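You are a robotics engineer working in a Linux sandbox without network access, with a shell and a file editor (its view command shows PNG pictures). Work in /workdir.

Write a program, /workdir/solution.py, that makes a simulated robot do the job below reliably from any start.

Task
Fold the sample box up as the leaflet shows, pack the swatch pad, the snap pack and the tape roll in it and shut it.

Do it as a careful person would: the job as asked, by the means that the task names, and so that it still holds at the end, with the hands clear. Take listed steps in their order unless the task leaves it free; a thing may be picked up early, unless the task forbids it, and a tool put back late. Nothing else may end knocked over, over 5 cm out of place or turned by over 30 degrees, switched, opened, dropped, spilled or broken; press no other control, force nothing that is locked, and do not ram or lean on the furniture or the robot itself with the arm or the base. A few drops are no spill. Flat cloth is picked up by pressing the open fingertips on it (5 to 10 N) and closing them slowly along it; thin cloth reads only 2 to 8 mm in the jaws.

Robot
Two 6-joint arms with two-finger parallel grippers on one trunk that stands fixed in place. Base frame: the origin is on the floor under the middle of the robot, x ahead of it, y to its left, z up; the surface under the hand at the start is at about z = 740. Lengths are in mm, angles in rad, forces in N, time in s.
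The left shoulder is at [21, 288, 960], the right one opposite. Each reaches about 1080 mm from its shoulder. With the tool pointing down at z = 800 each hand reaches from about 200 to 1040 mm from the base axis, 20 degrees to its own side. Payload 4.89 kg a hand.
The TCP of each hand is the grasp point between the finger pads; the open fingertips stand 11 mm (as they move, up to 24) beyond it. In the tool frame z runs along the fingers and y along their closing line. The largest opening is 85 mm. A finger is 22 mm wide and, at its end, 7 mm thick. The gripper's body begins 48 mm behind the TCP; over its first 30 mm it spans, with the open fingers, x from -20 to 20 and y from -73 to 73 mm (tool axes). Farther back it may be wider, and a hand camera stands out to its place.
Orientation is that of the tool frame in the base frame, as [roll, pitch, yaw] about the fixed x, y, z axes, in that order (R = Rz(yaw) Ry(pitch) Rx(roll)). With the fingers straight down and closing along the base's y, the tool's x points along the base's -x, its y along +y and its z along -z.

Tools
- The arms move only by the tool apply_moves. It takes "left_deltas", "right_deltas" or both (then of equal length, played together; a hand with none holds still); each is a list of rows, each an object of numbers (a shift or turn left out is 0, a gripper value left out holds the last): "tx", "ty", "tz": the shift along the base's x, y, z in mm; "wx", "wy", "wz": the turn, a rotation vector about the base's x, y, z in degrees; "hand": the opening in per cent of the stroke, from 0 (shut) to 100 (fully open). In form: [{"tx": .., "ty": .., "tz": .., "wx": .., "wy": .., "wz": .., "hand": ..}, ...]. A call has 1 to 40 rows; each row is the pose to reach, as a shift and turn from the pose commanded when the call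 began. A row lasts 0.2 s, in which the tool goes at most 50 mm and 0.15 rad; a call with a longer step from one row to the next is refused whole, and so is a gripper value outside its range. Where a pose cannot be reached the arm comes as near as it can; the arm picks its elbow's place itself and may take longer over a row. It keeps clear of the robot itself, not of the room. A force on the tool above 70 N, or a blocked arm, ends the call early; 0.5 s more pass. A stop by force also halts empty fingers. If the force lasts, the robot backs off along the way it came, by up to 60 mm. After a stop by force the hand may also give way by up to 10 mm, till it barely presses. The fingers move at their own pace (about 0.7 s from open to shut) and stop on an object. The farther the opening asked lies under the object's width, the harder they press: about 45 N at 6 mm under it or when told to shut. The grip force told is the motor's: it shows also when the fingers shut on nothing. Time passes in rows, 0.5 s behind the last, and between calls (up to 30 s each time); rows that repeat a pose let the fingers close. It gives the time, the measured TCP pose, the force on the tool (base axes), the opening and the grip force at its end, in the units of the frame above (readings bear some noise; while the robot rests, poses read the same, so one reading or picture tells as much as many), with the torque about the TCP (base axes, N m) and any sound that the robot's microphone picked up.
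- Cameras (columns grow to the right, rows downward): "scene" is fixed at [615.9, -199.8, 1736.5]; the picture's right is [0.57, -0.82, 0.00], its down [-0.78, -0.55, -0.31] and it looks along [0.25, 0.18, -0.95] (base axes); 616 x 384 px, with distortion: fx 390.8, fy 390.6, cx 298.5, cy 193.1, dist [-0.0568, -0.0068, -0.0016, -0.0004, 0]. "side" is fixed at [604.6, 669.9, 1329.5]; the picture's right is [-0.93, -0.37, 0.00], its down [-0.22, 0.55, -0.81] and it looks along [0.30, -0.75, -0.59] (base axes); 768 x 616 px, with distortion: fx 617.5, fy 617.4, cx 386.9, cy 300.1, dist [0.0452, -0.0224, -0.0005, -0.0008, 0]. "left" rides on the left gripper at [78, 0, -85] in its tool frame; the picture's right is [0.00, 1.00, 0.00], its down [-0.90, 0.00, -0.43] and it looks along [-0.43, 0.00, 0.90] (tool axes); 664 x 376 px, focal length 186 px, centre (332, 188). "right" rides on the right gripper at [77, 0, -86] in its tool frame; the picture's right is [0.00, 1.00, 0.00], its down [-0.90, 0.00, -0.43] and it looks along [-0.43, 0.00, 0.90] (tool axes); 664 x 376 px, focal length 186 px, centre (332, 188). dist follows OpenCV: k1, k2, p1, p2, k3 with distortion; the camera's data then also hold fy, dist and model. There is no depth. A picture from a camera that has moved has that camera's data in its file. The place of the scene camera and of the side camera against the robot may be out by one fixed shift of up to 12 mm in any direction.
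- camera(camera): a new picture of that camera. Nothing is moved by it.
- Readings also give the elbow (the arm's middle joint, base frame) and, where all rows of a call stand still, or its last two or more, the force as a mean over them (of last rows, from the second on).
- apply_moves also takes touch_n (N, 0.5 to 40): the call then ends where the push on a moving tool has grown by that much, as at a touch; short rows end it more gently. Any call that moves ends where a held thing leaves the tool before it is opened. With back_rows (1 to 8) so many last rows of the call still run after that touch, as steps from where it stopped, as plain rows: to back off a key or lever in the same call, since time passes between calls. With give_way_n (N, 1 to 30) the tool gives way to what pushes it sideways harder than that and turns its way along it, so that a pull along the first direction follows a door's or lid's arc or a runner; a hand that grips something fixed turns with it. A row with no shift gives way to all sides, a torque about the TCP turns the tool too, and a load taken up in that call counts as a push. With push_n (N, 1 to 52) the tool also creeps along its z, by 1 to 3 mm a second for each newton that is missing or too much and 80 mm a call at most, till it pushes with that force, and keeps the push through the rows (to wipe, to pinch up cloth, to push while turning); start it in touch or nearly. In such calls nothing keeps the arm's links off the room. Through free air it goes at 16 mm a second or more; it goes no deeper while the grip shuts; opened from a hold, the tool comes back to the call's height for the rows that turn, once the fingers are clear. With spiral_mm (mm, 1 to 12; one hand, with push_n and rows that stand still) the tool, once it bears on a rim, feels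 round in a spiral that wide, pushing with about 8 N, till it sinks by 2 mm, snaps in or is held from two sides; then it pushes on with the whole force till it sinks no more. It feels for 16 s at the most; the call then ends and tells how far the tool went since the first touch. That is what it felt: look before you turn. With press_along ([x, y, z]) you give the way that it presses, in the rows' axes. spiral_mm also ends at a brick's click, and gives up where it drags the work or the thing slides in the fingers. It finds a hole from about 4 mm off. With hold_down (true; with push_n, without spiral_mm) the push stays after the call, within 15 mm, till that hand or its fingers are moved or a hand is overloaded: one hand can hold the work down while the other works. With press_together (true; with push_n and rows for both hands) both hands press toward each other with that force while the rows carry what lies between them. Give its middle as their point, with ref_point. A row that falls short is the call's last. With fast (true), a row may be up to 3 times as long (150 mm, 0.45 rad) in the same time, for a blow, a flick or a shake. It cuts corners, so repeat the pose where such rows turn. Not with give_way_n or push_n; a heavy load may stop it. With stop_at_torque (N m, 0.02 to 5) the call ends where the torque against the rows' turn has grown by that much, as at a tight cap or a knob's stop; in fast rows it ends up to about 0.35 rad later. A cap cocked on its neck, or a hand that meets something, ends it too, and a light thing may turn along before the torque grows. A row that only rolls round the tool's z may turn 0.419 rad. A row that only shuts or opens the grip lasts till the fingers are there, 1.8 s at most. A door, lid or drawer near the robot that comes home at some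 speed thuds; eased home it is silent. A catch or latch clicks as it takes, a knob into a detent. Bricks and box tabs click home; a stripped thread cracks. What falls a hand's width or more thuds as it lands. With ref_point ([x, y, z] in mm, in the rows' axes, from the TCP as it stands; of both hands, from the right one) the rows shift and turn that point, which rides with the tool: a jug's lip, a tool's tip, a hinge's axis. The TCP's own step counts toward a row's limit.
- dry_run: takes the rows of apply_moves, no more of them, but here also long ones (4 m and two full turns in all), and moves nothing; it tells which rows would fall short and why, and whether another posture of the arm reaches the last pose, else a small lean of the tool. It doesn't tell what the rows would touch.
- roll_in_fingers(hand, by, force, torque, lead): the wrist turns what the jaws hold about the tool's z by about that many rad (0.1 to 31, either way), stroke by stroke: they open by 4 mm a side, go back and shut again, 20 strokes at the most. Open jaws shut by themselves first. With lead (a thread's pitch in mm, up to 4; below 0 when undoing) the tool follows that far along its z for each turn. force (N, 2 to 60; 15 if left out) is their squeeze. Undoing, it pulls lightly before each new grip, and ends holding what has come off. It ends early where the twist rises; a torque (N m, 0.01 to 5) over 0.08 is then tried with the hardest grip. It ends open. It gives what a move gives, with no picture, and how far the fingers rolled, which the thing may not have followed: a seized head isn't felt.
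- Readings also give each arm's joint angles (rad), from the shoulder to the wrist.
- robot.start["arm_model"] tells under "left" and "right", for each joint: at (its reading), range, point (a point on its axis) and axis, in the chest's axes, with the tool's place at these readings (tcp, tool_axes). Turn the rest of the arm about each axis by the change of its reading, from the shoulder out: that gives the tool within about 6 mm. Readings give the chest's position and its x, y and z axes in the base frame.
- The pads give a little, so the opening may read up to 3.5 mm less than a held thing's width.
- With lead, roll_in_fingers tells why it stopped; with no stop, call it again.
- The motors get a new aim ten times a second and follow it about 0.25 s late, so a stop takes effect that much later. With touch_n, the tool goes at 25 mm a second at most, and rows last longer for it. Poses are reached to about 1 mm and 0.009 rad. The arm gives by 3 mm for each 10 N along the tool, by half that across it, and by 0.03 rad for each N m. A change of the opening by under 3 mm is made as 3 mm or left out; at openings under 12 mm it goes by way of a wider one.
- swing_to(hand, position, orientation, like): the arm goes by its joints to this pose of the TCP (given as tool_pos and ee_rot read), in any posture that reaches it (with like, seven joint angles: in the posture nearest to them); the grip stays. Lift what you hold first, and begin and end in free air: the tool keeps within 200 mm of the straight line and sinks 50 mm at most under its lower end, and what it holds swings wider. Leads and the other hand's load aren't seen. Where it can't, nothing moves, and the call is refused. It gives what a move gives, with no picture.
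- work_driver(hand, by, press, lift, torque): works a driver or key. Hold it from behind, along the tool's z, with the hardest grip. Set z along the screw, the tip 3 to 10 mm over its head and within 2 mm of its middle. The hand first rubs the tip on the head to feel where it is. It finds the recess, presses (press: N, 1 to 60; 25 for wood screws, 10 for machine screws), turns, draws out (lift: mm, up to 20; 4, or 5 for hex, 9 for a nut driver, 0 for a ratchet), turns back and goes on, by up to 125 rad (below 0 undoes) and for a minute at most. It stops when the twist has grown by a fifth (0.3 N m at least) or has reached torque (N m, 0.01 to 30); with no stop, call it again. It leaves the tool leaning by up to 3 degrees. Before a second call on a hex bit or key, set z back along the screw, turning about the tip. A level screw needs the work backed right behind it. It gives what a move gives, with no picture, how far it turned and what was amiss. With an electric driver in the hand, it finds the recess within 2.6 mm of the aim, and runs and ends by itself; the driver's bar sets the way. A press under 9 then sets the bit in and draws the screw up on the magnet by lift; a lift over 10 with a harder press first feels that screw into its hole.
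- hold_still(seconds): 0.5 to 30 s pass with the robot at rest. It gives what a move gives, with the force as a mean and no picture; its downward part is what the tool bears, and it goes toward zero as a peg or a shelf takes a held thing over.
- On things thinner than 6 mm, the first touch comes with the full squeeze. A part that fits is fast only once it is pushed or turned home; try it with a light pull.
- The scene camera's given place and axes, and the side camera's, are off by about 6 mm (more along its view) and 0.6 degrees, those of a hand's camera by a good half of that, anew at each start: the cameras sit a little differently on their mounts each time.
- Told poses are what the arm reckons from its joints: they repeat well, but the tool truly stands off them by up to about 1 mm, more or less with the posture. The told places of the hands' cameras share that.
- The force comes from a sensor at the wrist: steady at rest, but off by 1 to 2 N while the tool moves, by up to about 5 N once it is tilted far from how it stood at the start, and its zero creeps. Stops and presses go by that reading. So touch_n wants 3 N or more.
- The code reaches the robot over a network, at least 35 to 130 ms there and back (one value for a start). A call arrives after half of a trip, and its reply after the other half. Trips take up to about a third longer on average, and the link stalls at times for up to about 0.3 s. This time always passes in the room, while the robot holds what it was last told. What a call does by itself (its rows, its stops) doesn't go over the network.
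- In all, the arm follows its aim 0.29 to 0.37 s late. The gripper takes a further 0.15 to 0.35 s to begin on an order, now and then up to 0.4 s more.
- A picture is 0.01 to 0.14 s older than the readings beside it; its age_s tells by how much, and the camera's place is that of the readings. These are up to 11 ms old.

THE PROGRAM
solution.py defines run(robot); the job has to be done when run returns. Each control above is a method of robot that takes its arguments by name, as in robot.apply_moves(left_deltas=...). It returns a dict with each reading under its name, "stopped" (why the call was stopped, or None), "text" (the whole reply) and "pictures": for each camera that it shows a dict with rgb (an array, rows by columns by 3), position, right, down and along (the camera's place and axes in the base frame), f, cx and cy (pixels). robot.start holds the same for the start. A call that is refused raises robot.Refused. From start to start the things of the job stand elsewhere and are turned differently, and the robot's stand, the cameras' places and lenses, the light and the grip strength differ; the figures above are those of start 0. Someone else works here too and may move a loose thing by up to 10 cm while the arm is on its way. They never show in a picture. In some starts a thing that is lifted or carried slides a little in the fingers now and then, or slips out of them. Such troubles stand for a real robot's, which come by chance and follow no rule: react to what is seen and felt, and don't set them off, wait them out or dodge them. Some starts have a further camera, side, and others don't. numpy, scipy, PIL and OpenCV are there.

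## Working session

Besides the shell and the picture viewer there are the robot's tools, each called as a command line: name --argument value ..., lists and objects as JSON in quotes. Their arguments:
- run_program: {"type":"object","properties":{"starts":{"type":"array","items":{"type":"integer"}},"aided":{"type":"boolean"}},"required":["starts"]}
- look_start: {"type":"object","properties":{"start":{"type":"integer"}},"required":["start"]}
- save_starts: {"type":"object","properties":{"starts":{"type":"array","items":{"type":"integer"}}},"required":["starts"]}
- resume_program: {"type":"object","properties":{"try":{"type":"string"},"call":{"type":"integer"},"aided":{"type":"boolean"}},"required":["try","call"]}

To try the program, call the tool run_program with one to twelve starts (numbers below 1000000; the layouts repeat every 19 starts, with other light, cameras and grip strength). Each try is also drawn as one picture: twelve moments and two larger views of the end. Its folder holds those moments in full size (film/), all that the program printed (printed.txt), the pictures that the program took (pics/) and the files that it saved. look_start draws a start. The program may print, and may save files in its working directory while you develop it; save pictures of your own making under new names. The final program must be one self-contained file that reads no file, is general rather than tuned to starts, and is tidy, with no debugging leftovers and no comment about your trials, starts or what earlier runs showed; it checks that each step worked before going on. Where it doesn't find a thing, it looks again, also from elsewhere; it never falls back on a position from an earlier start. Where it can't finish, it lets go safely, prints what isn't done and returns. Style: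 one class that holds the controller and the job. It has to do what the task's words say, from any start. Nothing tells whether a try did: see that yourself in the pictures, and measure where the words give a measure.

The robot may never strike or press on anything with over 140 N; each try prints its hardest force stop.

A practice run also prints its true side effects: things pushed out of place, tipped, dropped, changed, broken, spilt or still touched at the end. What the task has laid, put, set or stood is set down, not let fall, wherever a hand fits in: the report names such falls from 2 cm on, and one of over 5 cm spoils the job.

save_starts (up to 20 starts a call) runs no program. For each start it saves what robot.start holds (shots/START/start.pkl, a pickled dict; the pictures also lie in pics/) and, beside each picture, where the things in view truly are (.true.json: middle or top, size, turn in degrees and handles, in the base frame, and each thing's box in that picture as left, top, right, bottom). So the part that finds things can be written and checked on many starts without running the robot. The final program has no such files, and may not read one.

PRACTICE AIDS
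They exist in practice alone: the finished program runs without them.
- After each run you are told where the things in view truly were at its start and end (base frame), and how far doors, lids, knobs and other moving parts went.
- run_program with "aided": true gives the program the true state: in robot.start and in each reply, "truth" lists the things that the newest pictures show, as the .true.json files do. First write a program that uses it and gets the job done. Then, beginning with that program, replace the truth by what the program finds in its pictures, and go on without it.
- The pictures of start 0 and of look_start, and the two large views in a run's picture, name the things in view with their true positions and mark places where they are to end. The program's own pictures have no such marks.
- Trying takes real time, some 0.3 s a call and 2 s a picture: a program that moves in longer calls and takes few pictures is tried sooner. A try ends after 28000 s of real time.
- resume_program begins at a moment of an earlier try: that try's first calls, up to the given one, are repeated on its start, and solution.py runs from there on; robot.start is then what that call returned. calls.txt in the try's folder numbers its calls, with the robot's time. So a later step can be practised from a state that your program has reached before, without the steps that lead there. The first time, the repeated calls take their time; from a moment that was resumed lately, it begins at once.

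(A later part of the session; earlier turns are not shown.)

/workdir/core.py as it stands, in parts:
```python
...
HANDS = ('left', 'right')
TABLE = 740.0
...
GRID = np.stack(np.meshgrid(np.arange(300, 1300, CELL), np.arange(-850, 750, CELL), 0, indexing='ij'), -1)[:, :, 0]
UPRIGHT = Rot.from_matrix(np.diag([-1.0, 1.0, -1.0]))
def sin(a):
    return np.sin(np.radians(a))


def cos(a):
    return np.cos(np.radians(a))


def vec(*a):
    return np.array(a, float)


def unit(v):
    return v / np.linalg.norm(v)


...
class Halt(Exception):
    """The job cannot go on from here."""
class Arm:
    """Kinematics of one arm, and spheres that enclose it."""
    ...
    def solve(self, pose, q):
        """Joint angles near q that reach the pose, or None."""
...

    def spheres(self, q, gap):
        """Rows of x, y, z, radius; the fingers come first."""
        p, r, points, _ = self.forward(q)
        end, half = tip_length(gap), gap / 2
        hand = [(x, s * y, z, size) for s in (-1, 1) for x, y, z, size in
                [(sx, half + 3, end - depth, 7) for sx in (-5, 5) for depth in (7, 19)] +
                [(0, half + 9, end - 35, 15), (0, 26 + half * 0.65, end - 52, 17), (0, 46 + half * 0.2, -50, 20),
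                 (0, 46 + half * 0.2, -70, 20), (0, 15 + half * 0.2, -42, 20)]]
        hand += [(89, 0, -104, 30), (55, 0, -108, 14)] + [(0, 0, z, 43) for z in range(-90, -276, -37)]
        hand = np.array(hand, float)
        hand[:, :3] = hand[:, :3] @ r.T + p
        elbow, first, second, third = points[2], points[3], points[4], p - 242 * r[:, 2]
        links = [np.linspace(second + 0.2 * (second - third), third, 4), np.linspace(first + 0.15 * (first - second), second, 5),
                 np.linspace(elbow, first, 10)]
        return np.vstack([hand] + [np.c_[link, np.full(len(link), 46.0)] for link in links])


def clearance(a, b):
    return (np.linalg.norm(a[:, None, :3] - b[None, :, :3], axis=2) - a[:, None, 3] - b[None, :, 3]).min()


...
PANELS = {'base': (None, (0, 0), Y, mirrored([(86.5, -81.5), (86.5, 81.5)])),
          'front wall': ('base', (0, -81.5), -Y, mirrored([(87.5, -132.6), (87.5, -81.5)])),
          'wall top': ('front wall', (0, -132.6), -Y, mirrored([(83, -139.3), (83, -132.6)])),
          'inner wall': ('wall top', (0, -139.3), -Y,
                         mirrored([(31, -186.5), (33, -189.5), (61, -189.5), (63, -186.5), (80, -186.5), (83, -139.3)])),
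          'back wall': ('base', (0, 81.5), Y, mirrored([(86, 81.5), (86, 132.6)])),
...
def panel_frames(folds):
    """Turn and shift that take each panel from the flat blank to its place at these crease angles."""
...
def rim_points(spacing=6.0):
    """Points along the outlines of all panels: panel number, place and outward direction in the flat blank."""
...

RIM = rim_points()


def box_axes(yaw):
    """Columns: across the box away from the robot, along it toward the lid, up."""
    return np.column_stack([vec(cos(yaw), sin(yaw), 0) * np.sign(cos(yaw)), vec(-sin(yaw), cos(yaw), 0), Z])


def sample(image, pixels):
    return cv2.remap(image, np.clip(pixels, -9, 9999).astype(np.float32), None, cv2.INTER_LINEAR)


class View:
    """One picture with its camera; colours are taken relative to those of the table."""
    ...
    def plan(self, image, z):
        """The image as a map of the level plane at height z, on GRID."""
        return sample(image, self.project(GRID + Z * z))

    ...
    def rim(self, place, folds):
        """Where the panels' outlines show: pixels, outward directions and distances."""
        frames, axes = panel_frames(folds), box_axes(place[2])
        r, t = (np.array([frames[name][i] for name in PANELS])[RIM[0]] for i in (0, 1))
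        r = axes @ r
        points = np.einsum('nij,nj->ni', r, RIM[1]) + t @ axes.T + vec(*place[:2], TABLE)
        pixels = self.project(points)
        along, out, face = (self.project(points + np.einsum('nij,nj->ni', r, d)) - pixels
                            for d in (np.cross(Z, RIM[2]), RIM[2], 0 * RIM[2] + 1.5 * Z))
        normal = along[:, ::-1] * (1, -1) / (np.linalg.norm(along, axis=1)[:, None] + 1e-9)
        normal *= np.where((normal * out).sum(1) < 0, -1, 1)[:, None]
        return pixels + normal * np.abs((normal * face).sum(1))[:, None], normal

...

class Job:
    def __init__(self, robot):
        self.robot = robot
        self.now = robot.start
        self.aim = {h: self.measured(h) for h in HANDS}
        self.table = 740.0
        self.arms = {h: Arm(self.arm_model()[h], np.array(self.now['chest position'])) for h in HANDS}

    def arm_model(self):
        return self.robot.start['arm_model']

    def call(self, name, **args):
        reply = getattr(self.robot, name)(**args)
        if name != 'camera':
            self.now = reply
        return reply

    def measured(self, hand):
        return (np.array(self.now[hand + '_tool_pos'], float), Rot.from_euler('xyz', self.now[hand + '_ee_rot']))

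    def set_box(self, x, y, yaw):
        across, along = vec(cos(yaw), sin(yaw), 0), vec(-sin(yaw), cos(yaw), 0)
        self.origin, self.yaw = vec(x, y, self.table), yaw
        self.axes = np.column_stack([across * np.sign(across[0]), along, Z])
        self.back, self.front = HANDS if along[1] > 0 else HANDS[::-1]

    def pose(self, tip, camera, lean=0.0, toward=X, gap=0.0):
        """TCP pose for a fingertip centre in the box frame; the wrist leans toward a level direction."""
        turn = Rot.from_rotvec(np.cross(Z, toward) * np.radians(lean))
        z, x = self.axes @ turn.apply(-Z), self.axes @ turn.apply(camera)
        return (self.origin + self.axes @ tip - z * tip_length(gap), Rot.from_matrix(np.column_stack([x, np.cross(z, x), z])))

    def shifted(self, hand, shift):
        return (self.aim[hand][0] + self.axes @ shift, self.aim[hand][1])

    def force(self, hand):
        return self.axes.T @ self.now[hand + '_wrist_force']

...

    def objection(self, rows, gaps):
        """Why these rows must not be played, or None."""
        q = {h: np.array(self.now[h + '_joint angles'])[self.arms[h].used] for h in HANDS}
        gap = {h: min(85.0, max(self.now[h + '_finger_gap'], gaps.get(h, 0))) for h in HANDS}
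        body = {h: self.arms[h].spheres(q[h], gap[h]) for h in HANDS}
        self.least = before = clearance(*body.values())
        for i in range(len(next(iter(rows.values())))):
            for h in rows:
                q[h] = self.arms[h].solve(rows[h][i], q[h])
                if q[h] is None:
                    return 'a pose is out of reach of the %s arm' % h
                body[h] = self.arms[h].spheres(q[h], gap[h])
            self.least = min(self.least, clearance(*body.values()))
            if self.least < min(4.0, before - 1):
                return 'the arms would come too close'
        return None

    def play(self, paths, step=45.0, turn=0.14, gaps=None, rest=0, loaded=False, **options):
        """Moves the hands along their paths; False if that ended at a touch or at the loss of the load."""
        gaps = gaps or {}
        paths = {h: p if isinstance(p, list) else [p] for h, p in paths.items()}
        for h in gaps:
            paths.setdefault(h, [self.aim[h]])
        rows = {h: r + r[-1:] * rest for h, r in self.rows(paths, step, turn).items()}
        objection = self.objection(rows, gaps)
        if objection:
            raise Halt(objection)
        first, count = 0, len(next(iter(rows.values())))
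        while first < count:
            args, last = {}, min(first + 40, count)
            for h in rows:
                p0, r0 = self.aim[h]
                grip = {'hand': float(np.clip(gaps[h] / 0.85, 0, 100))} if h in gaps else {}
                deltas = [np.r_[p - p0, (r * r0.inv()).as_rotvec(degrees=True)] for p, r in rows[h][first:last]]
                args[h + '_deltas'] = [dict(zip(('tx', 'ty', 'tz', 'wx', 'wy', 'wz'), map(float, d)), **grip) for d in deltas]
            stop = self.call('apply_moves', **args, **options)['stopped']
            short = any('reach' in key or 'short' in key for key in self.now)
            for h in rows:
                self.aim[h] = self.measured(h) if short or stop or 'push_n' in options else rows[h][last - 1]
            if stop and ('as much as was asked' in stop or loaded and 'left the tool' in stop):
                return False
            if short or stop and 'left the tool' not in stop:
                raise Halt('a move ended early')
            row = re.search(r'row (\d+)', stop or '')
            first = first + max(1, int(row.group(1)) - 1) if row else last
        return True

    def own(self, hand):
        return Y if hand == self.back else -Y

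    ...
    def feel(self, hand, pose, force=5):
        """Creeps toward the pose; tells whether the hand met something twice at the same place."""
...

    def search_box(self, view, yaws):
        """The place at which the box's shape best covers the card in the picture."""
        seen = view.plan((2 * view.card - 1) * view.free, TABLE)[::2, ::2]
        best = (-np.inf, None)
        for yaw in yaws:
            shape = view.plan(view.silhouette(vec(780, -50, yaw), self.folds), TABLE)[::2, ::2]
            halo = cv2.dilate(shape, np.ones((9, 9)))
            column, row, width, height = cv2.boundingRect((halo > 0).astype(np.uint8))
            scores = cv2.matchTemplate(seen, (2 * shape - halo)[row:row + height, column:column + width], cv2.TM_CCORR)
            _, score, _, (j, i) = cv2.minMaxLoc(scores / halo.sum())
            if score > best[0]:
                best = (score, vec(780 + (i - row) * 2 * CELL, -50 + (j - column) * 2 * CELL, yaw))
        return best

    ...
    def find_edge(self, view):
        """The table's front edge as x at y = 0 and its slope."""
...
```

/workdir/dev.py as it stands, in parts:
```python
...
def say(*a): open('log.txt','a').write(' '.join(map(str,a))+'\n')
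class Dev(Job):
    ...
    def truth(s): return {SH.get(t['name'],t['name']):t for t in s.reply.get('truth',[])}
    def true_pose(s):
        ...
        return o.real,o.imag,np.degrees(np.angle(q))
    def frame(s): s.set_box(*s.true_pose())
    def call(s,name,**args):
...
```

View /workdir/v/a.png

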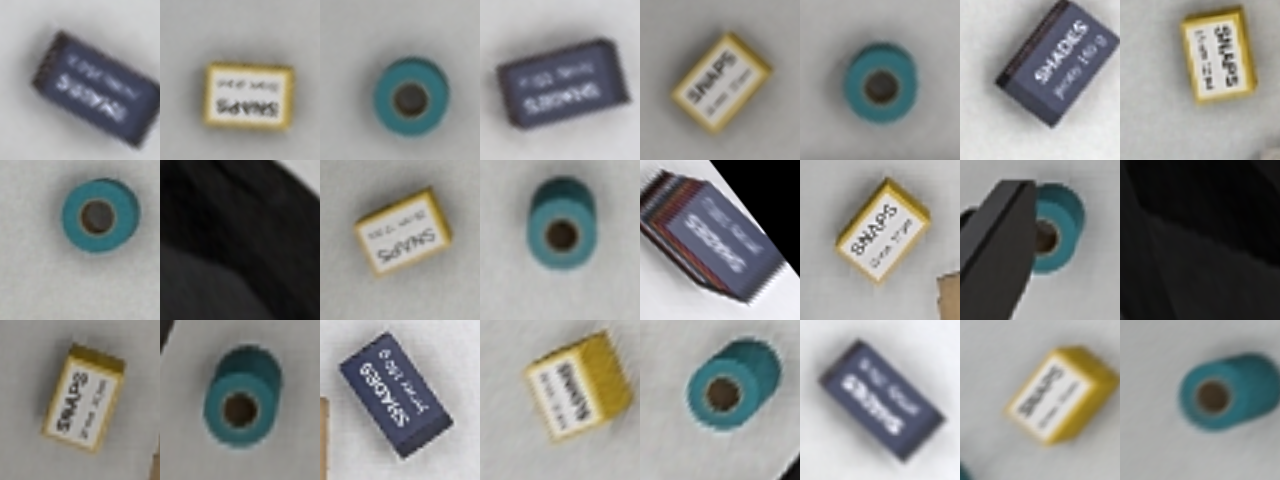

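```bash
cd /workdir && cp core.py core_v1.py && python3 - <<'E'
s=open('core.py').read()
head=s[:s.index("class Job:")]
def part(a,b): return s[s.index("    def "+a+"("):(s.index("    def "+b+"(") if b else len(s))]
head=head.replace("def box_axes(",'''# Length and width of each thing, and where it is to lie in the box.
THINGS = {'swatch pad': (84, 48, (-31, -12)), 'snap pack': (62, 44, (32, -25)), 'tape roll': (48, 48, (31, 36))}


def box_axes(''')
head=head.replace("RIM = rim_points()\n\n\n","RIM = rim_points()\n\n")
head=head.replace("    def spheres(self, q, gap):","    def spheres(self, q, gap, loaded=False):").replace("        hand = np.array(hand, float)\n","        hand += [(x, y, end - 2, 10) for x in (-36, -12, 12, 36) for y in (-18, 0, 18) if loaded]\n        hand = np.array(hand, float)\n")
head+='''XX    def thing(self, name, near=None):
        """Middle of the top and direction of the length of a thing, or None."""
        length, width, _ = THINGS[name]
        colour = {'swatch pad': np.minimum.reduce([self.blue - self.green - 0.09, 0.15 - abs(self.red - self.green), -0.25 - self.green]),
                  'snap pack': self.green - self.blue - 2 * abs(self.red - self.green) - 0.11,
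                  'tape roll': self.green - self.red - 0.22}[name]
        mask = (self.plan(np.where((self.free > 0) & (self.green > -2), colour, -0.1), TABLE + 19) > 0).astype(np.uint8)
        mask &= cv2.boxFilter(mask, -1, (3, 3), normalize=False) > 2
        count, groups = cv2.connectedComponents(cv2.dilate(mask, np.ones((9, 9))))
        best = (1.0, None)
        for group in range(1, count):
            middle, size, angle = cv2.minAreaRect(GRID[(groups == group) & (mask > 0)][:, :2].astype(np.float32))
            misfit = np.hypot(max(size) - length, min(size) - width) / 30
            misfit += 0 if near is None else np.linalg.norm(middle - near[:2]) / 1000
            if misfit < best[0] and 450 < middle[0] < 1150:
                angle += 90 * (size[1] > size[0])
                best = (misfit, (vec(*middle, TABLE + 19), angle))
        return best[1]


'''
head=head.replace("\n\n\nXX","\n\n")
job='''class Job:
    def __init__(self, robot):
        self.robot = robot
        self.now = robot.start
        self.aim = {h: self.measured(h) for h in HANDS}
        self.arms = {h: Arm(self.arm_model()[h], np.array(self.now['chest position'])) for h in HANDS}
        self.mounts = {camera: np.zeros(6) for camera in (*HANDS, 'scene', 'side')}
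        self.carrier = None
        self.folds = {}
        self.things = {}
        self.set_box(vec(750, 0, 0))

    def arm_model(self):
        return self.robot.start['arm_model']

    # Moving. Places are in the box's frame unless they are whole poses.

'''+part('call','set_box')+'''    def set_box(self, place):
        self.place, self.origin, self.axes = place, vec(*place[:2], TABLE), box_axes(place[2])
        self.back, self.front = HANDS if self.axes[1, 1] > 0 else HANDS[::-1]

    def local(self, point):
        return self.axes.T @ (point - self.origin)

'''+part('pose','objection')+'''    def joints(self, hand):
        return np.array(self.now[hand + '_joint angles'])[self.arms[hand].used]

    def body(self, hand, joints, gap=0.0):
        return self.arms[hand].spheres(joints, min(85.0, max(self.now[hand + '_finger_gap'], gap)), hand == self.carrier)

    def objection(self, rows, gaps, shy=False):
        """Why these rows must not be played, or None. Shy rows must keep off the box, too."""
        q = {h: self.joints(h) for h in HANDS}
        body = {h: self.body(h, q[h]) for h in HANDS}
        box = np.c_[rim_places(self.place, self.folds)[0], np.full(len(RIM[0]), 6.0)]
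        self.least = before = clearance(*body.values())
        for i in range(len(next(iter(rows.values())))):
            for h in rows:
                q[h] = self.arms[h].solve(rows[h][i], q[h])
                if q[h] is None:
                    return 'a pose is out of reach of the %s arm' % h
                body[h] = self.body(h, q[h], gaps.get(h, 0))
                if shy and clearance(body[h], box) < 0:
                    return 'the box is in the way'
            self.least = min(self.least, clearance(*body.values()))
            if self.least < min(4.0, before - 1):
                return 'the arms would come too close'
        return None

'''+part('play','travel').replace("loaded=False, ","").replace("or loaded and","or self.carrier and")+'''    def route(self, hand, pose, gaps, height):
        """The lowest way to above the pose that keeps off the box and the other arm, or None."""
        def raised(p, level, x=None, y=None):
            place = self.local(p[0])
            place = vec(place[0] if x is None else x, place[1] if y is None else y, max(place[2], level + 24))
            return (self.origin + self.axes @ place, p[1])
        here, side = self.aim[hand], self.own(hand)[1]
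        for level in (height, 150, 215):
            start, end = raised(here, level), raised(pose, level)
            ways = [[start, end]] + [[raised(p, level, y=side * max(aside, side * self.local(p[0])[1])) for p in (here, pose)]
                                     for aside in (140, 200, 280, 380)]
            if hand == self.carrier:
                ways = [[start, end], [start, raised((start[0], end[1]), level, x=170), raised(pose, level, x=170, y=115)]]
            for a, b, *rest in ways:
                for turning in ([], [((a[0] + b[0]) / 2, UPRIGHT)]):
                    way = [start, a, *turning, b, *rest, end]
                    rows = self.rows({hand: way}, 45.0, 0.14)[hand][len(self.rows({hand: [start]}, 45.0, 0.14)[hand]):]
                    if not self.objection({hand: rows}, gaps, shy=True):
                        return way
        return None

    def travel(self, hand, pose, gap=None, height=75.0):
        """Goes to the pose from above."""
        gaps = {} if gap is None else {hand: gap}
        way = self.route(hand, pose, gaps, height)
        if not way:
            raise Halt('there is no free way for the %s arm' % hand)
        if not (self.play({hand: way[0]}) and self.play({hand: way[1:]}, gaps=gaps)):
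            raise Halt('a thing slipped out of the hand')
        if way[-1][0][2] > pose[0][2] + 0.1 and not self.play({hand: pose}, step=5, touch_n=12):
            raise Halt('something is in the way of the %s hand' % hand)

    def stand_by(self, hand, distance=200):
        """Goes to where the hand's camera overlooks the box."""
        self.travel(hand, self.pose(self.own(hand) * distance + vec(25, 0, 130), -X))

    def retreat(self, hand):
        self.travel(hand, (vec(400, 400 if hand == 'left' else -400, TABLE + 200), UPRIGHT))

    def lift_off(self, hand, height=70):
        self.play({hand: self.shifted(hand, Z * height)})
        self.aim[hand] = self.measured(hand)

    def press(self, hand, force, shift=vec(0, 0, 0)):
        self.play({hand: self.shifted(hand, shift)}, step=1.5, rest=3, push_n=force, hold_down=True, press_along=[0, 0, -1])

'''+part('feel','peel')+'''    # Seeing

    def view(self, camera):
        picture = self.call('camera', camera=camera)['pictures'][camera]
        return View(picture, self.mounts[camera], np.vstack([self.body(h, self.joints(h)) for h in HANDS]))

'''+part('search_box',None)
head=head.replace('''        frames, axes = panel_frames(folds), box_axes(place[2])
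        r, t = (np.array([frames[name][i] for name in PANELS])[RIM[0]] for i in (0, 1))
        r = axes @ r
        points = np.einsum('nij,nj->ni', r, RIM[1]) + t @ axes.T + vec(*place[:2], TABLE)
''','''        points, r = rim_places(place, folds)
''').replace("def sample(",'''def rim_places(place, folds):
    """The outline points in the base frame, and how each one's panel is turned."""
    frames, axes = panel_frames(folds), box_axes(place[2])
    r, t = (np.array([frames[name][i] for name in PANELS])[RIM[0]] for i in (0, 1))
    return (np.einsum('nij,nj->ni', r, RIM[1]) + t) @ axes.T + vec(*place[:2], TABLE), axes @ r


def sample(''')
open('head.py','w').write(head+job)
E
cat > tail.py <<'E'

    def locate(self, camera):
        """Measures the box anew; tells how far it was from where it was believed to be."""
        view = self.view(camera)
        place, folds, _, share = self.fit([view], self.place)
        if share < 0.6:
            place, folds, _, share = self.fit([view], self.search_box(view, self.place[2] + np.arange(-40, 41, 4))[1])
        if share < 0.5:
            raise Halt('the box does not look as it should')
        moved = np.linalg.norm((place - self.place) * (1, 1, 2))
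        self.set_box(place)
        self.folds, self.seen = folds, view
        return moved

    def calibrate(self, hand):
        """Finds how the hand's camera sits on its mount from three views of the flat blank."""
        views = []
        for camera, tip, lean in ((Y, (-30, 30, 150), 0), (-X, (40, 70, 130), 15), (-Y, (-30, 110, 90), 0)):
            self.travel(hand, self.pose(vec(*tip), camera, lean, -X), gap=85)
            views.append(self.view(hand))
        place, _, mount, share = self.fit(views, self.search_box(views[1], self.place[2] + np.arange(-40, 41, 4))[1], mount=np.zeros(6))
        if share < 0.6:
            raise Halt('the blank does not look as it should')
        self.mounts[hand] = mount
        self.set_box(place)
        self.stand_by(hand, 300)

    def survey(self):
        """Finds the blank, the table's edge and the things from the fixed camera."""
        for hand in HANDS:
            self.retreat(hand)
        view = self.view('scene')
        score, place = self.search_box(view, range(-178, 180, 4))
        if score < 0.6:
            raise Halt('the blank is not to be seen')
        place, _, self.mounts['scene'], _ = self.fit([view], place, mount=np.zeros(6))
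        self.set_box(place)
        self.edge = self.find_edge(view)
        self.things = {name: view.thing(name) for name in THINGS}
        self.seen = view

    # Setting the blank right

    def berth(self, y):
        """The place at which the box lies along the table's edge."""
        x, slope = self.edge[:2]
        yaw = -np.degrees(np.arctan(slope))
        return vec(x + slope * y + 100, y, yaw + 180 * round((self.place[2] - yaw) / 180))

    def drag(self, goal):
        """Slides the blank to a new place under two fingertips."""
        turn = Rot.from_rotvec(-Y * np.radians(15)) * UPRIGHT
        def at(hand, share, h):
            x, y, yaw = self.place + (goal - self.place) * share
            reach = 160 if hand == self.back else -35
            return (vec(x - reach * sin(yaw), y + reach * cos(yaw), TABLE + h) - turn.apply(vec(11, 0, 24)), turn)
        depth = {}
        for hand in HANDS:
            self.travel(hand, at(hand, 0, 12), gap=0)
            self.play({hand: at(hand, 0, -5)}, step=2, touch_n=5)
            depth[hand] = self.aim[hand][0][2] - at(hand, 0, 0)[0][2] - 4.5
        self.play({h: at(h, 0, depth[h]) for h in HANDS}, step=2)
        self.play({h: [at(h, share, depth[h]) for share in np.linspace(0, 1, 6)] for h in HANDS}, step=10, rest=1)
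        self.play({h: [at(h, 1, 8), at(h, 1, 130)] for h in HANDS}, step=25)
        self.set_box(goal)

    def square_up(self):
        for _ in range(6):
            goal = self.berth(self.station)
            if np.all(np.abs(goal - self.place) < (4, 12, 1)):
                return
            self.drag(goal)
            self.locate(self.front)
        raise Halt('the blank does not slide')

    # Folding

    def pin(self, hand, x, y, against):
        """Pins the card to the table, braced against a push in the given direction, and measures where it lies."""
        side = self.own(hand)
        def at(z):
            return self.pose(vec(x, y, z) + 11 * (cos(36) * -side + sin(36) * Z), -side, 36, side)
        self.travel(hand, at(9), gap=0)
        self.play({hand: at(-5)}, step=2, touch_n=5)
        self.press(hand, 35)
        self.press(hand, 35, np.clip(0.25 * (self.force(hand) - 6 * against), -5, 5) * (1, 1, 0))
        if self.locate(self.front if hand == self.back else self.back) > 12:
            raise Halt('the box has moved')

    def pin_wall(self):
        """Pins the box down by the top of its front wall, and measures where it lies."""
        def at(z):
            return self.pose(vec(0, -82 + 11 * cos(28), z + 11 * sin(28)), -Y, 28, -Y)
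        self.travel(self.front, at(62), gap=0)
        if self.play({self.front: at(42)}, step=2, touch_n=5):
            raise Halt('the front wall is not where it should be')
        self.press(self.front, 28)
        if self.locate(self.back) > 12:
            raise Halt('the box has moved')

    def peel(self, hand, crease, out, length, camera, upto, press=3.5, clear=12):
        """Lifts a flat panel by friction on its edge, with the fingers' narrow side."""
        def at(r, h):
            return self.pose(crease + out * (r + 11) + Z * h, camera)
        self.travel(hand, at(length + clear, 6), gap=0)
        for _ in range(8):
            self.play({hand: at(length + 8, 6)}, step=10)
            self.play({hand: at(length + 8, -4)}, step=1.5, touch_n=4)
            floor = self.tip(hand)[2]
            if not self.feel(hand, at(length - 8, floor + 1.0)):
                return
            edge = np.clip((self.tip(hand) - crease) @ out - 11.5, length - 2, length + 3)
            angles = np.r_[0, 0, 0, 3, np.linspace(8, upto, int(upto / 6))]
            radii = edge - np.interp(angles, [10, 38], [5, press])
            self.play({hand: [at(edge, floor)] + [at(r * cos(a), floor + r * sin(a)) for a, r in zip(angles, radii)]}, step=8, rest=2)
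            push = self.force(hand) @ out
            self.play({hand: at(length + clear, length)}, step=15, rest=2)
            if push - self.force(hand) @ out > 1.0:
                return
            self.play({hand: at(length + clear, 6)}, step=15)
        raise Halt('a panel does not come off the table')

    def sweep(self, hand, crease, out, length, upto, camera, radius, dwell=0.5):
        """Gets under a peeled panel, pushes it over and holds it there while the crease sets."""
        half = 11 if abs(camera @ out) > 0.5 else 7
        def at(r, h):
            return self.pose(crease + out * (r + half) + Z * h, camera)
        self.play({hand: [at(length + 16, length), at(length + 8, 4)]}, step=20)
        path = [at(length * cos(a), np.clip(length * sin(a) - 12, 4, radius)) for a in (25, 35, 45, 55, 65, 75, 90)]
        path += [at(radius * cos(a) + 1.5 * sin(a), 1.5 + radius * sin(a) - 1.5 * cos(a)) for a in np.linspace(90, upto, 8)[1:]]
        self.play({hand: path}, step=6, rest=1)
        self.call('hold_still', seconds=dwell)
        push = self.force(hand)
        self.play({hand: [at(-5, 40), at(length, 40)]}, step=20, rest=2)
        if np.linalg.norm(push - self.force(hand)) < 1.2:
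            raise Halt('a panel slipped off the fingers')

    def fold_side(self, sx):
        self.pin(self.back, -sx * 45, 0, -sx * X)
        crease = vec(sx * 86.5, -8, 0)
        self.peel(self.front, crease, sx * X, 50, -X, 55)
        self.sweep(self.front, crease, sx * X, 50, 146, -Y, radius=36, dwell=12)
        self.folds['side', sx] = 82
        self.stand_by(self.front)
        self.lift_off(self.back)

    def fold_ear(self, hand, sx, upto, tilt):
        """Sweeps the ear round, touching it low down so that the side keeps its lean."""
        sy = self.own(hand)[1]
        def at(a):
            radius, lean, height = (np.interp(a, [70, 125], v) for v in ([44, 38], [tilt, 0], [9, 20]))
            inward = radius * sin(a) - 1.5 * cos(a) - 7 * np.clip(3 * cos(a), -1, 1)
            ahead = radius * cos(a) + 1.5 * sin(a) + 11 * np.clip(3 * sin(a), -1, 1)
            return self.pose(vec(sx * (86.5 - inward), sy * (78.2 + ahead), height), self.own(hand), lean, sx * X)
        self.travel(hand, at(-30), gap=0)
        self.play({hand: [at(a) for a in np.linspace(-30, upto, 16)]}, step=10)
        self.call('hold_still', seconds=10)
        self.play({hand: [at(a) for a in np.linspace(upto, 75, 6)]}, step=15)
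        self.folds['ear', sx, sy] = 86 if sy < 0 else 96

    def fold_front_ears(self):
        hand = self.front
        self.pin(self.back, 0, 55, Y)
        for sx in (1, -1):
            self.fold_ear(hand, sx, 150, 16)
            def at(x):
                return self.pose(vec(sx * x, -40, 35), -Y)
            self.travel(hand, at(132))
            self.play({hand: [at(96.7), at(96.7), at(96.7), at(122)]}, step=10)
        self.stand_by(hand)

    def raise_front(self):
        hand = self.front
        self.locate(hand)
        self.peel(hand, vec(0, -134, 0), -Y, 52.5, -Y, 68, press=0.7)
        self.sweep(hand, vec(0, -134, 0), -Y, 52.5, 125, -Y, radius=28)
        self.folds['wall top'] = 54
        self.peel(hand, vec(0, -81.5, 0), -Y, 52.6, -Y, 72, clear=35)
        self.folds['front wall'] = 34

    def roll_front(self):
        """One finger stands the front wall up while the other rolls the inner wall over the ears."""
        hand = self.front
        def at(y, z, lean, gap):
            return self.pose(vec(0, y + gap / 2 * cos(lean), z + gap / 2 * sin(lean)), -X, lean, -Y, gap)
        self.travel(hand, at(-190, 20, 50, 85), gap=85, height=110)
        self.play({hand: at(-135, 13, 50, 85)}, step=10)
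        self.play({hand: [at(y, z, 50, 85) for y, z in ((-116, 17), (-101, 32), (-90, 37), (-83, 38))]}, step=6)
        for z, lean, gap in ((38, 50, 70), (38, 50, 55), (38, 50, 40), (38, 15, 40), (38, 15, 32), (38, 0, 32)):
            self.play({hand: at(-83, z, lean, gap)}, gaps={hand: gap}, step=3, turn=0.07)
        for _ in range(5):
            self.play({hand: at(-83, 7, 0, 32)}, gaps={hand: 32}, step=3)
            self.play({hand: at(-82, 7, 0, 10)}, gaps={hand: 0}, step=2.5, rest=4)
            self.call('hold_still', seconds=4)
            if self.now[hand + '_finger_gap'] < 12:
                break
        self.play({}, gaps={hand: 30})
        self.play({hand: at(-83, 66, 0, 10)}, step=15)
        self.play({}, gaps={hand: 0})
        self.play({hand: at(-83, 45, 0, 10)}, step=2, touch_n=5)
        self.press(hand, 30)
        self.lift_off(hand)
        self.folds.update(dict.fromkeys(['front wall', 'wall top', 'inner wall', ('side', 1), ('side', -1), ('ear', 1, -1), ('ear', -1, -1)], 89.5))
        self.lift_off(self.back)

    def fold_back_ears(self):
        self.stand_by(self.back)
        self.pin_wall()
        for sx in (1, -1):
            self.fold_ear(self.back, sx, 155, 5)
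        self.lift_off(self.front)

    def fold_wing(self, sx):
        self.stand_by(self.back, 400)
        self.pin(self.front, -sx * 45, 205, -sx * X)
        crease = vec(sx * 82, 224, 0)
        self.peel(self.back, crease, sx * X, 40, -X, 55)
        self.sweep(self.back, crease, sx * X, 40, 160, Y, radius=28, dwell=10)
        self.folds['wing', sx] = 90
        self.stand_by(self.back, 400)
        self.lift_off(self.front)

    def fold_flap(self):
        self.stand_by(self.back, 400)
        self.pin(self.front, 0, 205, -Y)
        crease = vec(0, 285.7, 0)
        self.peel(self.back, crease, Y, 41.8, Y, 55)
        self.sweep(self.back, crease, Y, 41.8, 110, Y, radius=30)
        self.folds['flap'] = 55
        self.stand_by(self.back, 400)
        self.lift_off(self.front)

    def raise_back(self):
        """Takes the lid by a wing and swings it up about the back wall's crease."""
        hand = self.back
        def at(a, away=0):
            tip = vec(-82, 81.5, 1.5) + Rot.from_rotvec(X * np.radians(a)).apply(vec(0, 118 + away * sin(54), 16 + away * cos(54)))
            return self.pose(tip, -Y, 54 - a, Y)
        self.pin_wall()
        self.travel(hand, at(0), gap=30)
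        self.play({}, gaps={hand: 0}, rest=2)
        self.play({hand: [at(a) for a in np.linspace(0, 90, 19)]}, step=15)
        self.call('hold_still', seconds=10)
        self.play({hand: [at(a) for a in np.linspace(90, 45, 10)]}, step=15)
        self.play({}, gaps={hand: 30}, rest=2)
        self.play({hand: at(45, 90)}, step=20)
        self.folds['back wall'] = 41
        self.lift_off(self.front)
        self.stand_by(hand, 400)
        self.stand_by(self.front)
        self.locate(self.front)

    # Packing

    def pick(self, name):
        """Finds the thing and takes it by its long sides; returns the hand."""
        length, width, _ = THINGS[name]
        for _ in range(8):
            spot = self.things[name][0]
            hand = 'left' if spot[1] > 0 else 'right'
            home = unit(self.local(vec(60, 420 if hand == 'left' else -420, spot[2])) - self.local(spot))
            views = [self.pose(self.local(spot) + Z * 75 + home * (back - 45), home, lean, home) for back, lean in ((0, 0), (40, 0), (60, 15), (80, 30))]
            self.travel(hand, next((p for p in views if self.route(hand, p, {}, 75)), views[-1]), gap=85)
            self.things[name] = self.view(hand).thing(name, spot)
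            if np.linalg.norm(self.things[name][0] - spot) > 40:
                continue
            spot, angle = self.things[name]
            turns = angle + np.arange(0, 360, 180 if length > width else 30)
            cameras = sorted((self.axes.T @ vec(cos(a), sin(a), 0) for a in turns), key=lambda c: -c @ home)
            grips = [self.pose(self.local(spot) - Z * 13, c, gap=width) for c in cameras]
            grips = [g for g in grips if self.route(hand, g, {}, 40)]
            if not grips:
                self.draw_near(hand, name, home)
                continue
            self.travel(hand, grips[0], gap=width + 22, height=40)
            self.play({}, gaps={hand: width - 6}, rest=2)
            return hand
        raise Halt('the %s cannot be taken' % name)

    def draw_near(self, hand, name, home):
        """Slides a thing that lies too far off toward the shoulder, under a fingertip."""
        spot, angle = self.things[name]
        def at(way, h):
            return self.pose(self.local(spot) + home * (way - 11 * cos(35)) + Z * (h + 11 * sin(35)), -np.cross(Z, home), 35, home)
        self.travel(hand, at(0, 8), gap=0, height=45)
        self.play({hand: at(0, -8)}, step=2, touch_n=4)
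        depth = self.aim[hand][0][2] - at(0, 0)[0][2] - 2.5
        self.play({hand: [at(0, depth), at(0, depth), at(80, depth), at(80, 30)]}, step=10)
        self.things[name] = (spot + self.axes @ home * 80, angle)

    def pack(self, name):
        _, width, slot = THINGS[name]
        hand = self.carrier = self.pick(name)
        poses = [self.pose(vec(*slot, 72), camera, gap=width) for camera in (Y, -Y)]
        poses.sort(key=lambda p: (p[1] * self.aim[hand][1].inv()).magnitude())
        self.travel(hand, next((p for p in poses if self.route(hand, p, {}, 72)), poses[0]), height=72)
        self.play({hand: self.shifted(hand, -67 * Z)}, step=3, touch_n=4)
        self.carrier = None
        self.play({}, gaps={hand: self.now[hand + '_finger_gap'] + 8}, rest=2)
        self.play({hand: self.shifted(hand, 70 * Z)}, step=15)
        self.stand_by(hand, 400 if hand == self.back else 200)
        self.locate(self.front)

    def shut(self):
        back, front = self.back, self.front
        def upper(y, z, lean, gap):
            return self.pose(vec(0, y + gap / 2 * cos(lean), z - gap / 2 * sin(lean)), -X, lean, Y, gap)
        def behind(a):
            radius = np.interp(a, [40, 90], [185, 125])
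            return upper(84.5 + radius * cos(a), radius * sin(a) - 6, np.interp(a, [65, 90], [73, 66]), 0)
        def astride(opening, radius=52):
            y, z = 81.5 - radius * cos(opening) + 1.5 * sin(opening), 52.6 + radius * sin(opening) + 1.5 * cos(opening)
            gap = np.hypot(83 - y, z - 30)
            self.play({back: upper(y, z, np.degrees(np.arctan2(z - 30, 83 - y)), gap)}, gaps={back: gap}, step=5, turn=0.06)
        def corner(y, z):
            return self.pose(vec(0, y - 11 * cos(15), z - 11 * sin(15)), -Y, 15, -Y)
        self.pin_wall()
        self.travel(back, upper(330, 85, 73, 0), gap=0)
        self.play({back: [behind(a) for a in np.linspace(29, 90, 12)]}, step=15)
        for opening in (60, 48, 36):
            astride(opening)
        self.lift_off(front, 25)
        self.play({front: [self.shifted(front, -40 * Y), corner(-112, 80)]}, step=15)
        astride(21)
        self.play({front: [corner(-112, 105), corner(-88, 100)]}, step=10)
        self.play({front: [corner(-61.5 - 33 * cos(a), 107.5 - 33 * sin(a)) for a in (30, 50, 70, 88)]}, step=5)
        self.play({front: corner(-66, 62)}, step=4)
        astride(12)
        self.play({front: [corner(-90, 64), corner(-90, 110), corner(-35, 110)]}, step=10)
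        self.play({front: corner(-40, 59.5)}, step=4, touch_n=25)
        self.play({back: self.shifted(back, vec(0, 60, 60))})
        self.folds.update({'back wall': 89, 'lid': 91, 'flap': 89})
        self.stand_by(back, 300)
        self.stand_by(front)
        self.locate(front)
E
cat head.py tail.py > core.py && rm head.py tail.py && python3 - <<'E'
s=open('/workdir/dev.py').read()
s=s.replace("def frame(s): s.set_box(*s.true_pose())","def frame(s): s.set_box(vec(*s.true_pose()))").replace("s.table","TABLE")
s+='''    def view(s,c):
        v=super().view(c); s.k=getattr(s,'k',0)+1
        s.tp=vec(*s.true_pose()) if 'sample box' in s.truth() else None
        pickle.dump(dict(cam=c,pic=v.picture,sph=np.vstack([s.body(h,s.joints(h)) for h in HANDS]),mount=s.mounts[c],place=s.place,folds=dict(s.folds),true=s.tp,ang=dict(s.ang),truth=s.truth()),open(f'view{s.k:02d}.pkl','wb'))
        return v
    def fit(s,views,place,*a,**k):
        r=super().fit(views,place,*a,**k)
        e=None if s.tp is None else (r[0]-s.tp+[0,0,180])%[1e9,1e9,360] if 0 else r[0]-s.tp
        if e is not None: e[2]=(e[2]+180)%360-180
        say(f'{s.n} fit v{s.k} err',e if e is not None else r[0],f'share {r[3]:.2f} of {sum(m[3] for m in s.debug[0])}',r[2] if 'mount' in k else np.round(list(r[1].values())).astype(int))
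        return r
'''
open('/workdir/dev.py','w').write(s)
E
cat > solution.py <<'E'
import sys; sys.path.insert(0,'/workdir')
from dev import *
def run(robot):
    d=Dev(robot); d.quiet=True
    d.survey(); F,B=d.front,d.back; say(d.edge,d.things)
    d.station=-80*d.axes[1,1]
    d.drag(d.berth(d.station)); d.stand_by(B,300)
    for h in (F,B): d.calibrate(h)
    d.stand_by(F); d.locate(F); d.edge=d.find_edge(d.seen); say(d.edge)
    d.square_up(); d.stand_by(F)
    for sx in (-1,1): d.fold_side(sx)
    d.fold_front_ears(); d.angles(); d.raise_front(); d.roll_front(); d.fold_back_ears()
    for sx in (1,-1): d.fold_wing(sx)
    d.fold_flap(); d.raise_back(); d.angles()
    for n in THINGS: d.pack(n)
    d.shut(); d.angles()
E
```

```text
(no output)
```

run_program --starts '[5]' --aided true

```text
start 5: the program crashed; ended at 323 s after 158 calls; force stops 0; side effects: trim box is still touched; picture: runs/046_start5/film.png
truly, at the start (base frame, mm): sample box middle [711.0, -153.0, 741.0], turned 1.0 degrees; swatch pad middle [892.0, 331.0, 749.0], turned 13.0 degrees; sample box inside top [710.0, -151.0, 743.0], turned 1.0 degrees; snap pack middle [946.0, -335.0, 749.0], turned -39.0 degrees; tape roll middle [912.0, -209.0, 750.0], turned 45.0 degrees; sample box inner wall middle [713.0, -317.0, 741.0], turned to -0.0 degrees (shut 90.0, open 0.0); sample box left front ear middle [600.0, -262.0, 741.0], turned to -0.0 degrees (shut 90.0, open 0.0); sample box wall top middle [712.0, -289.0, 741.0], turned to -0.0 degrees (shut 90.0, open 0.0); sample box front wall middle [712.0, -260.0, 741.0], turned to -0.0 degrees (shut 90.0, open 0.0); sample box lid flap middle [706.0, 154.0, 741.0], turned to 0.0 degrees (shut 90.0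, open 0.0); sample box lid middle [707.0, 57.0, 741.0], turned to 0.0 degrees (shut 90.0, open 0.0); sample box left lid wing middle [606.0, 58.0, 741.0], turned to 0.0 degrees (shut 90.0, open 0.0); sample box left side middle [598.0, -154.0, 741.0], turned to 0.0 degrees (shut 90.0, open 0.0); sample box right front ear middle [824.0, -258.0, 741.0], turned to -0.0 degrees (shut 90.0, open 0.0); sample box right lid wing middle [809.0, 61.0, 741.0], turned to 0.0 degrees (shut 90.0, open 0.0); sample box back wall middle [709.0, -45.0, 741.0], turned to -0.0 degrees (shut 90.0, open 0.0)
truly, at the end (base frame, mm): sample box middle [637.0, -79.0, 741.0], turned -2.0 degrees; swatch pad middle [892.0, 331.0, 749.0], turned 13.0 degrees; sample box inside top [637.0, -77.0, 743.0], turned -2.0 degrees; snap pack middle [946.0, -335.0, 749.0], turned -39.0 degrees; tape roll middle [912.0, -209.0, 750.0], turned 45.0 degrees; sample box left side middle [547.0, -75.0, 767.0], turned to 81.6 degrees (shut 90.0, open 0.0); sample box right side middle [749.0, -83.0, 742.0], turned to 0.0 degrees (shut 90.0, open 0.0); sample box left back ear middle [550.0, 32.0, 767.0], turned to -0.8 degrees (shut 90.0, open 0.0); sample box right front ear middle [744.0, -191.0, 742.0], turned to 0.0 degrees (shut 90.0, open 0.0); sample box back wall middle [641.0, 28.0, 741.0], turned to 0.0 degrees (shut 90.0, open 0.0); sample box left front ear middle [542.0, -183.0, 767.0], turned to -0.8 degrees (shut 90.0, open 0.0); sample box front wall middle [632.0, -186.0, 742.0], turned to 0.0 degrees (shut 90.0, open 0.0); sample box right back ear middle [753.0, 24.0, 742.0], turned to 0.0 degrees (shut 90.0, open 0.0); sample box wall top middle [631.0, -215.0, 742.0], turned to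 -0.0 degrees (shut 90.0, open 0.0); sample box inner wall middle [630.0, -243.0, 742.0], turned to -0.0 degrees (shut 90.0, open 0.0); sample box lid middle [645.0, 130.0, 742.0], turned to -0.0 degrees (shut 90.0, open 0.0)
truly, parts that move: sample box inner wall turns from 90 (shut) to 0 (open) degrees: -0 at the start, -0 to -0 on the way, -0 at the end; sample box left front ear turns from 90 (shut) to 0 (open) degrees: -0 at the start, -6.2 to -0 on the way, -0.8 at the end; sample box wall top turns from 90 (shut) to 0 (open) degrees: -0 at the start, -0 to -0 on the way, -0 at the end; sample box front wall turns from 90 (shut) to 0 (open) degrees: -0 at the start, -0 to -0 on the way, 0 at the end; sample box lid flap turns from 90 (shut) to 0 (open) degrees: 0 at the start, 0 to 0 on the way, 0 at the end; sample box lid turns from 90 (shut) to 0 (open) degrees: 0 at the start, 0 to 0 on the way, -0 at the end; sample box left lid wing turns from 90 (shut) to 0 (open) degrees: 0 at the start, 0 to 0.1 on the way, 0.1 at the end; sample box left side turns from 90 (shut) to 0 (open) degrees: 0 at the start, 0 to 137.6 on the way, 81.6 at the end
Traceback (most recent call last):
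  File "solution.py", line 11, in run
    for sx in (-1,1): d.fold_side(sx)
                      ~~~~~~~~~~~^^^^
  File "/workdir/core.py", line 627, in fold_side
    self.peel(self.front, crease, sx * X, 50, -X, 55)
    ~~~~~~~~~^^^^^^^^^^^^^^^^^^^^^^^^^^^^^^^^^^^^^^^^
  File "/workdir/core.py", line 607, in peel
    raise Halt('a panel does not come off the table')
core.Halt: a panel does not come off the table
```

```bash
cd /workdir && ./L | sed 's/ [lr]\[[^]]*\]F\[[^]]*\]//'
```

```text
/workdir/runs/046_start5
5 fit v1 err [-14.   -6.1   0.4] share 0.99 of 235 [-0.   4.7 14.2 -0.8 -0.   0. ]
(np.float64(522.0), np.float64(0.038000000000000256), np.float32(0.57228535)) {'swatch pad': (array([872.6, 320.8, 759. ]), 12.528807640075684), 'snap pack': (array([ 915.6, -341.8,  759. ]), 108.4349479675293), 'tape roll': (array([ 896., -213.,  759.]), 180.0)}
27 fit v4 err [-0.2 -0.7  0.3] share 0.84 of 394 [-2.6 -0.4  6.8  0.1 -0.4  0.1]
38 fit v7 err [ 0.2 -0.5 -0.1] share 0.83 of 350 [ 2.2  0.4 -2.9 -0.  -0.1  0. ]
43 fit v8 err [-1.  -2.5  0.1] share 0.93 of 101 []
(np.float64(537.0), np.float64(0.038000000000000256), np.float32(0.18455717))
55 fit v9 err [-0.9 -1.3  0.1] share 0.97 of 138 []
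67 fit v10 err [-0.8 -1.4 -0. ] share 0.96 of 135 []
76 fit v11 err [-1.9 -1.9  0.3] share 0.91 of 76 []
99 fit v12 err [-1.2 -2.3  0.1] share 0.86 of 139 [83]
    self.peel(self.front, crease, sx * X, 50, -X, 55)
    ~~~~~~~~~^^^^^^^^^^^^^^^^^^^^^^^^^^^^^^^^^^^^^^^^
  File "/workdir/core.py", line 607, in peel
    raise Halt('a panel does not come off the table')
core.Halt: a panel does not come off the table
```

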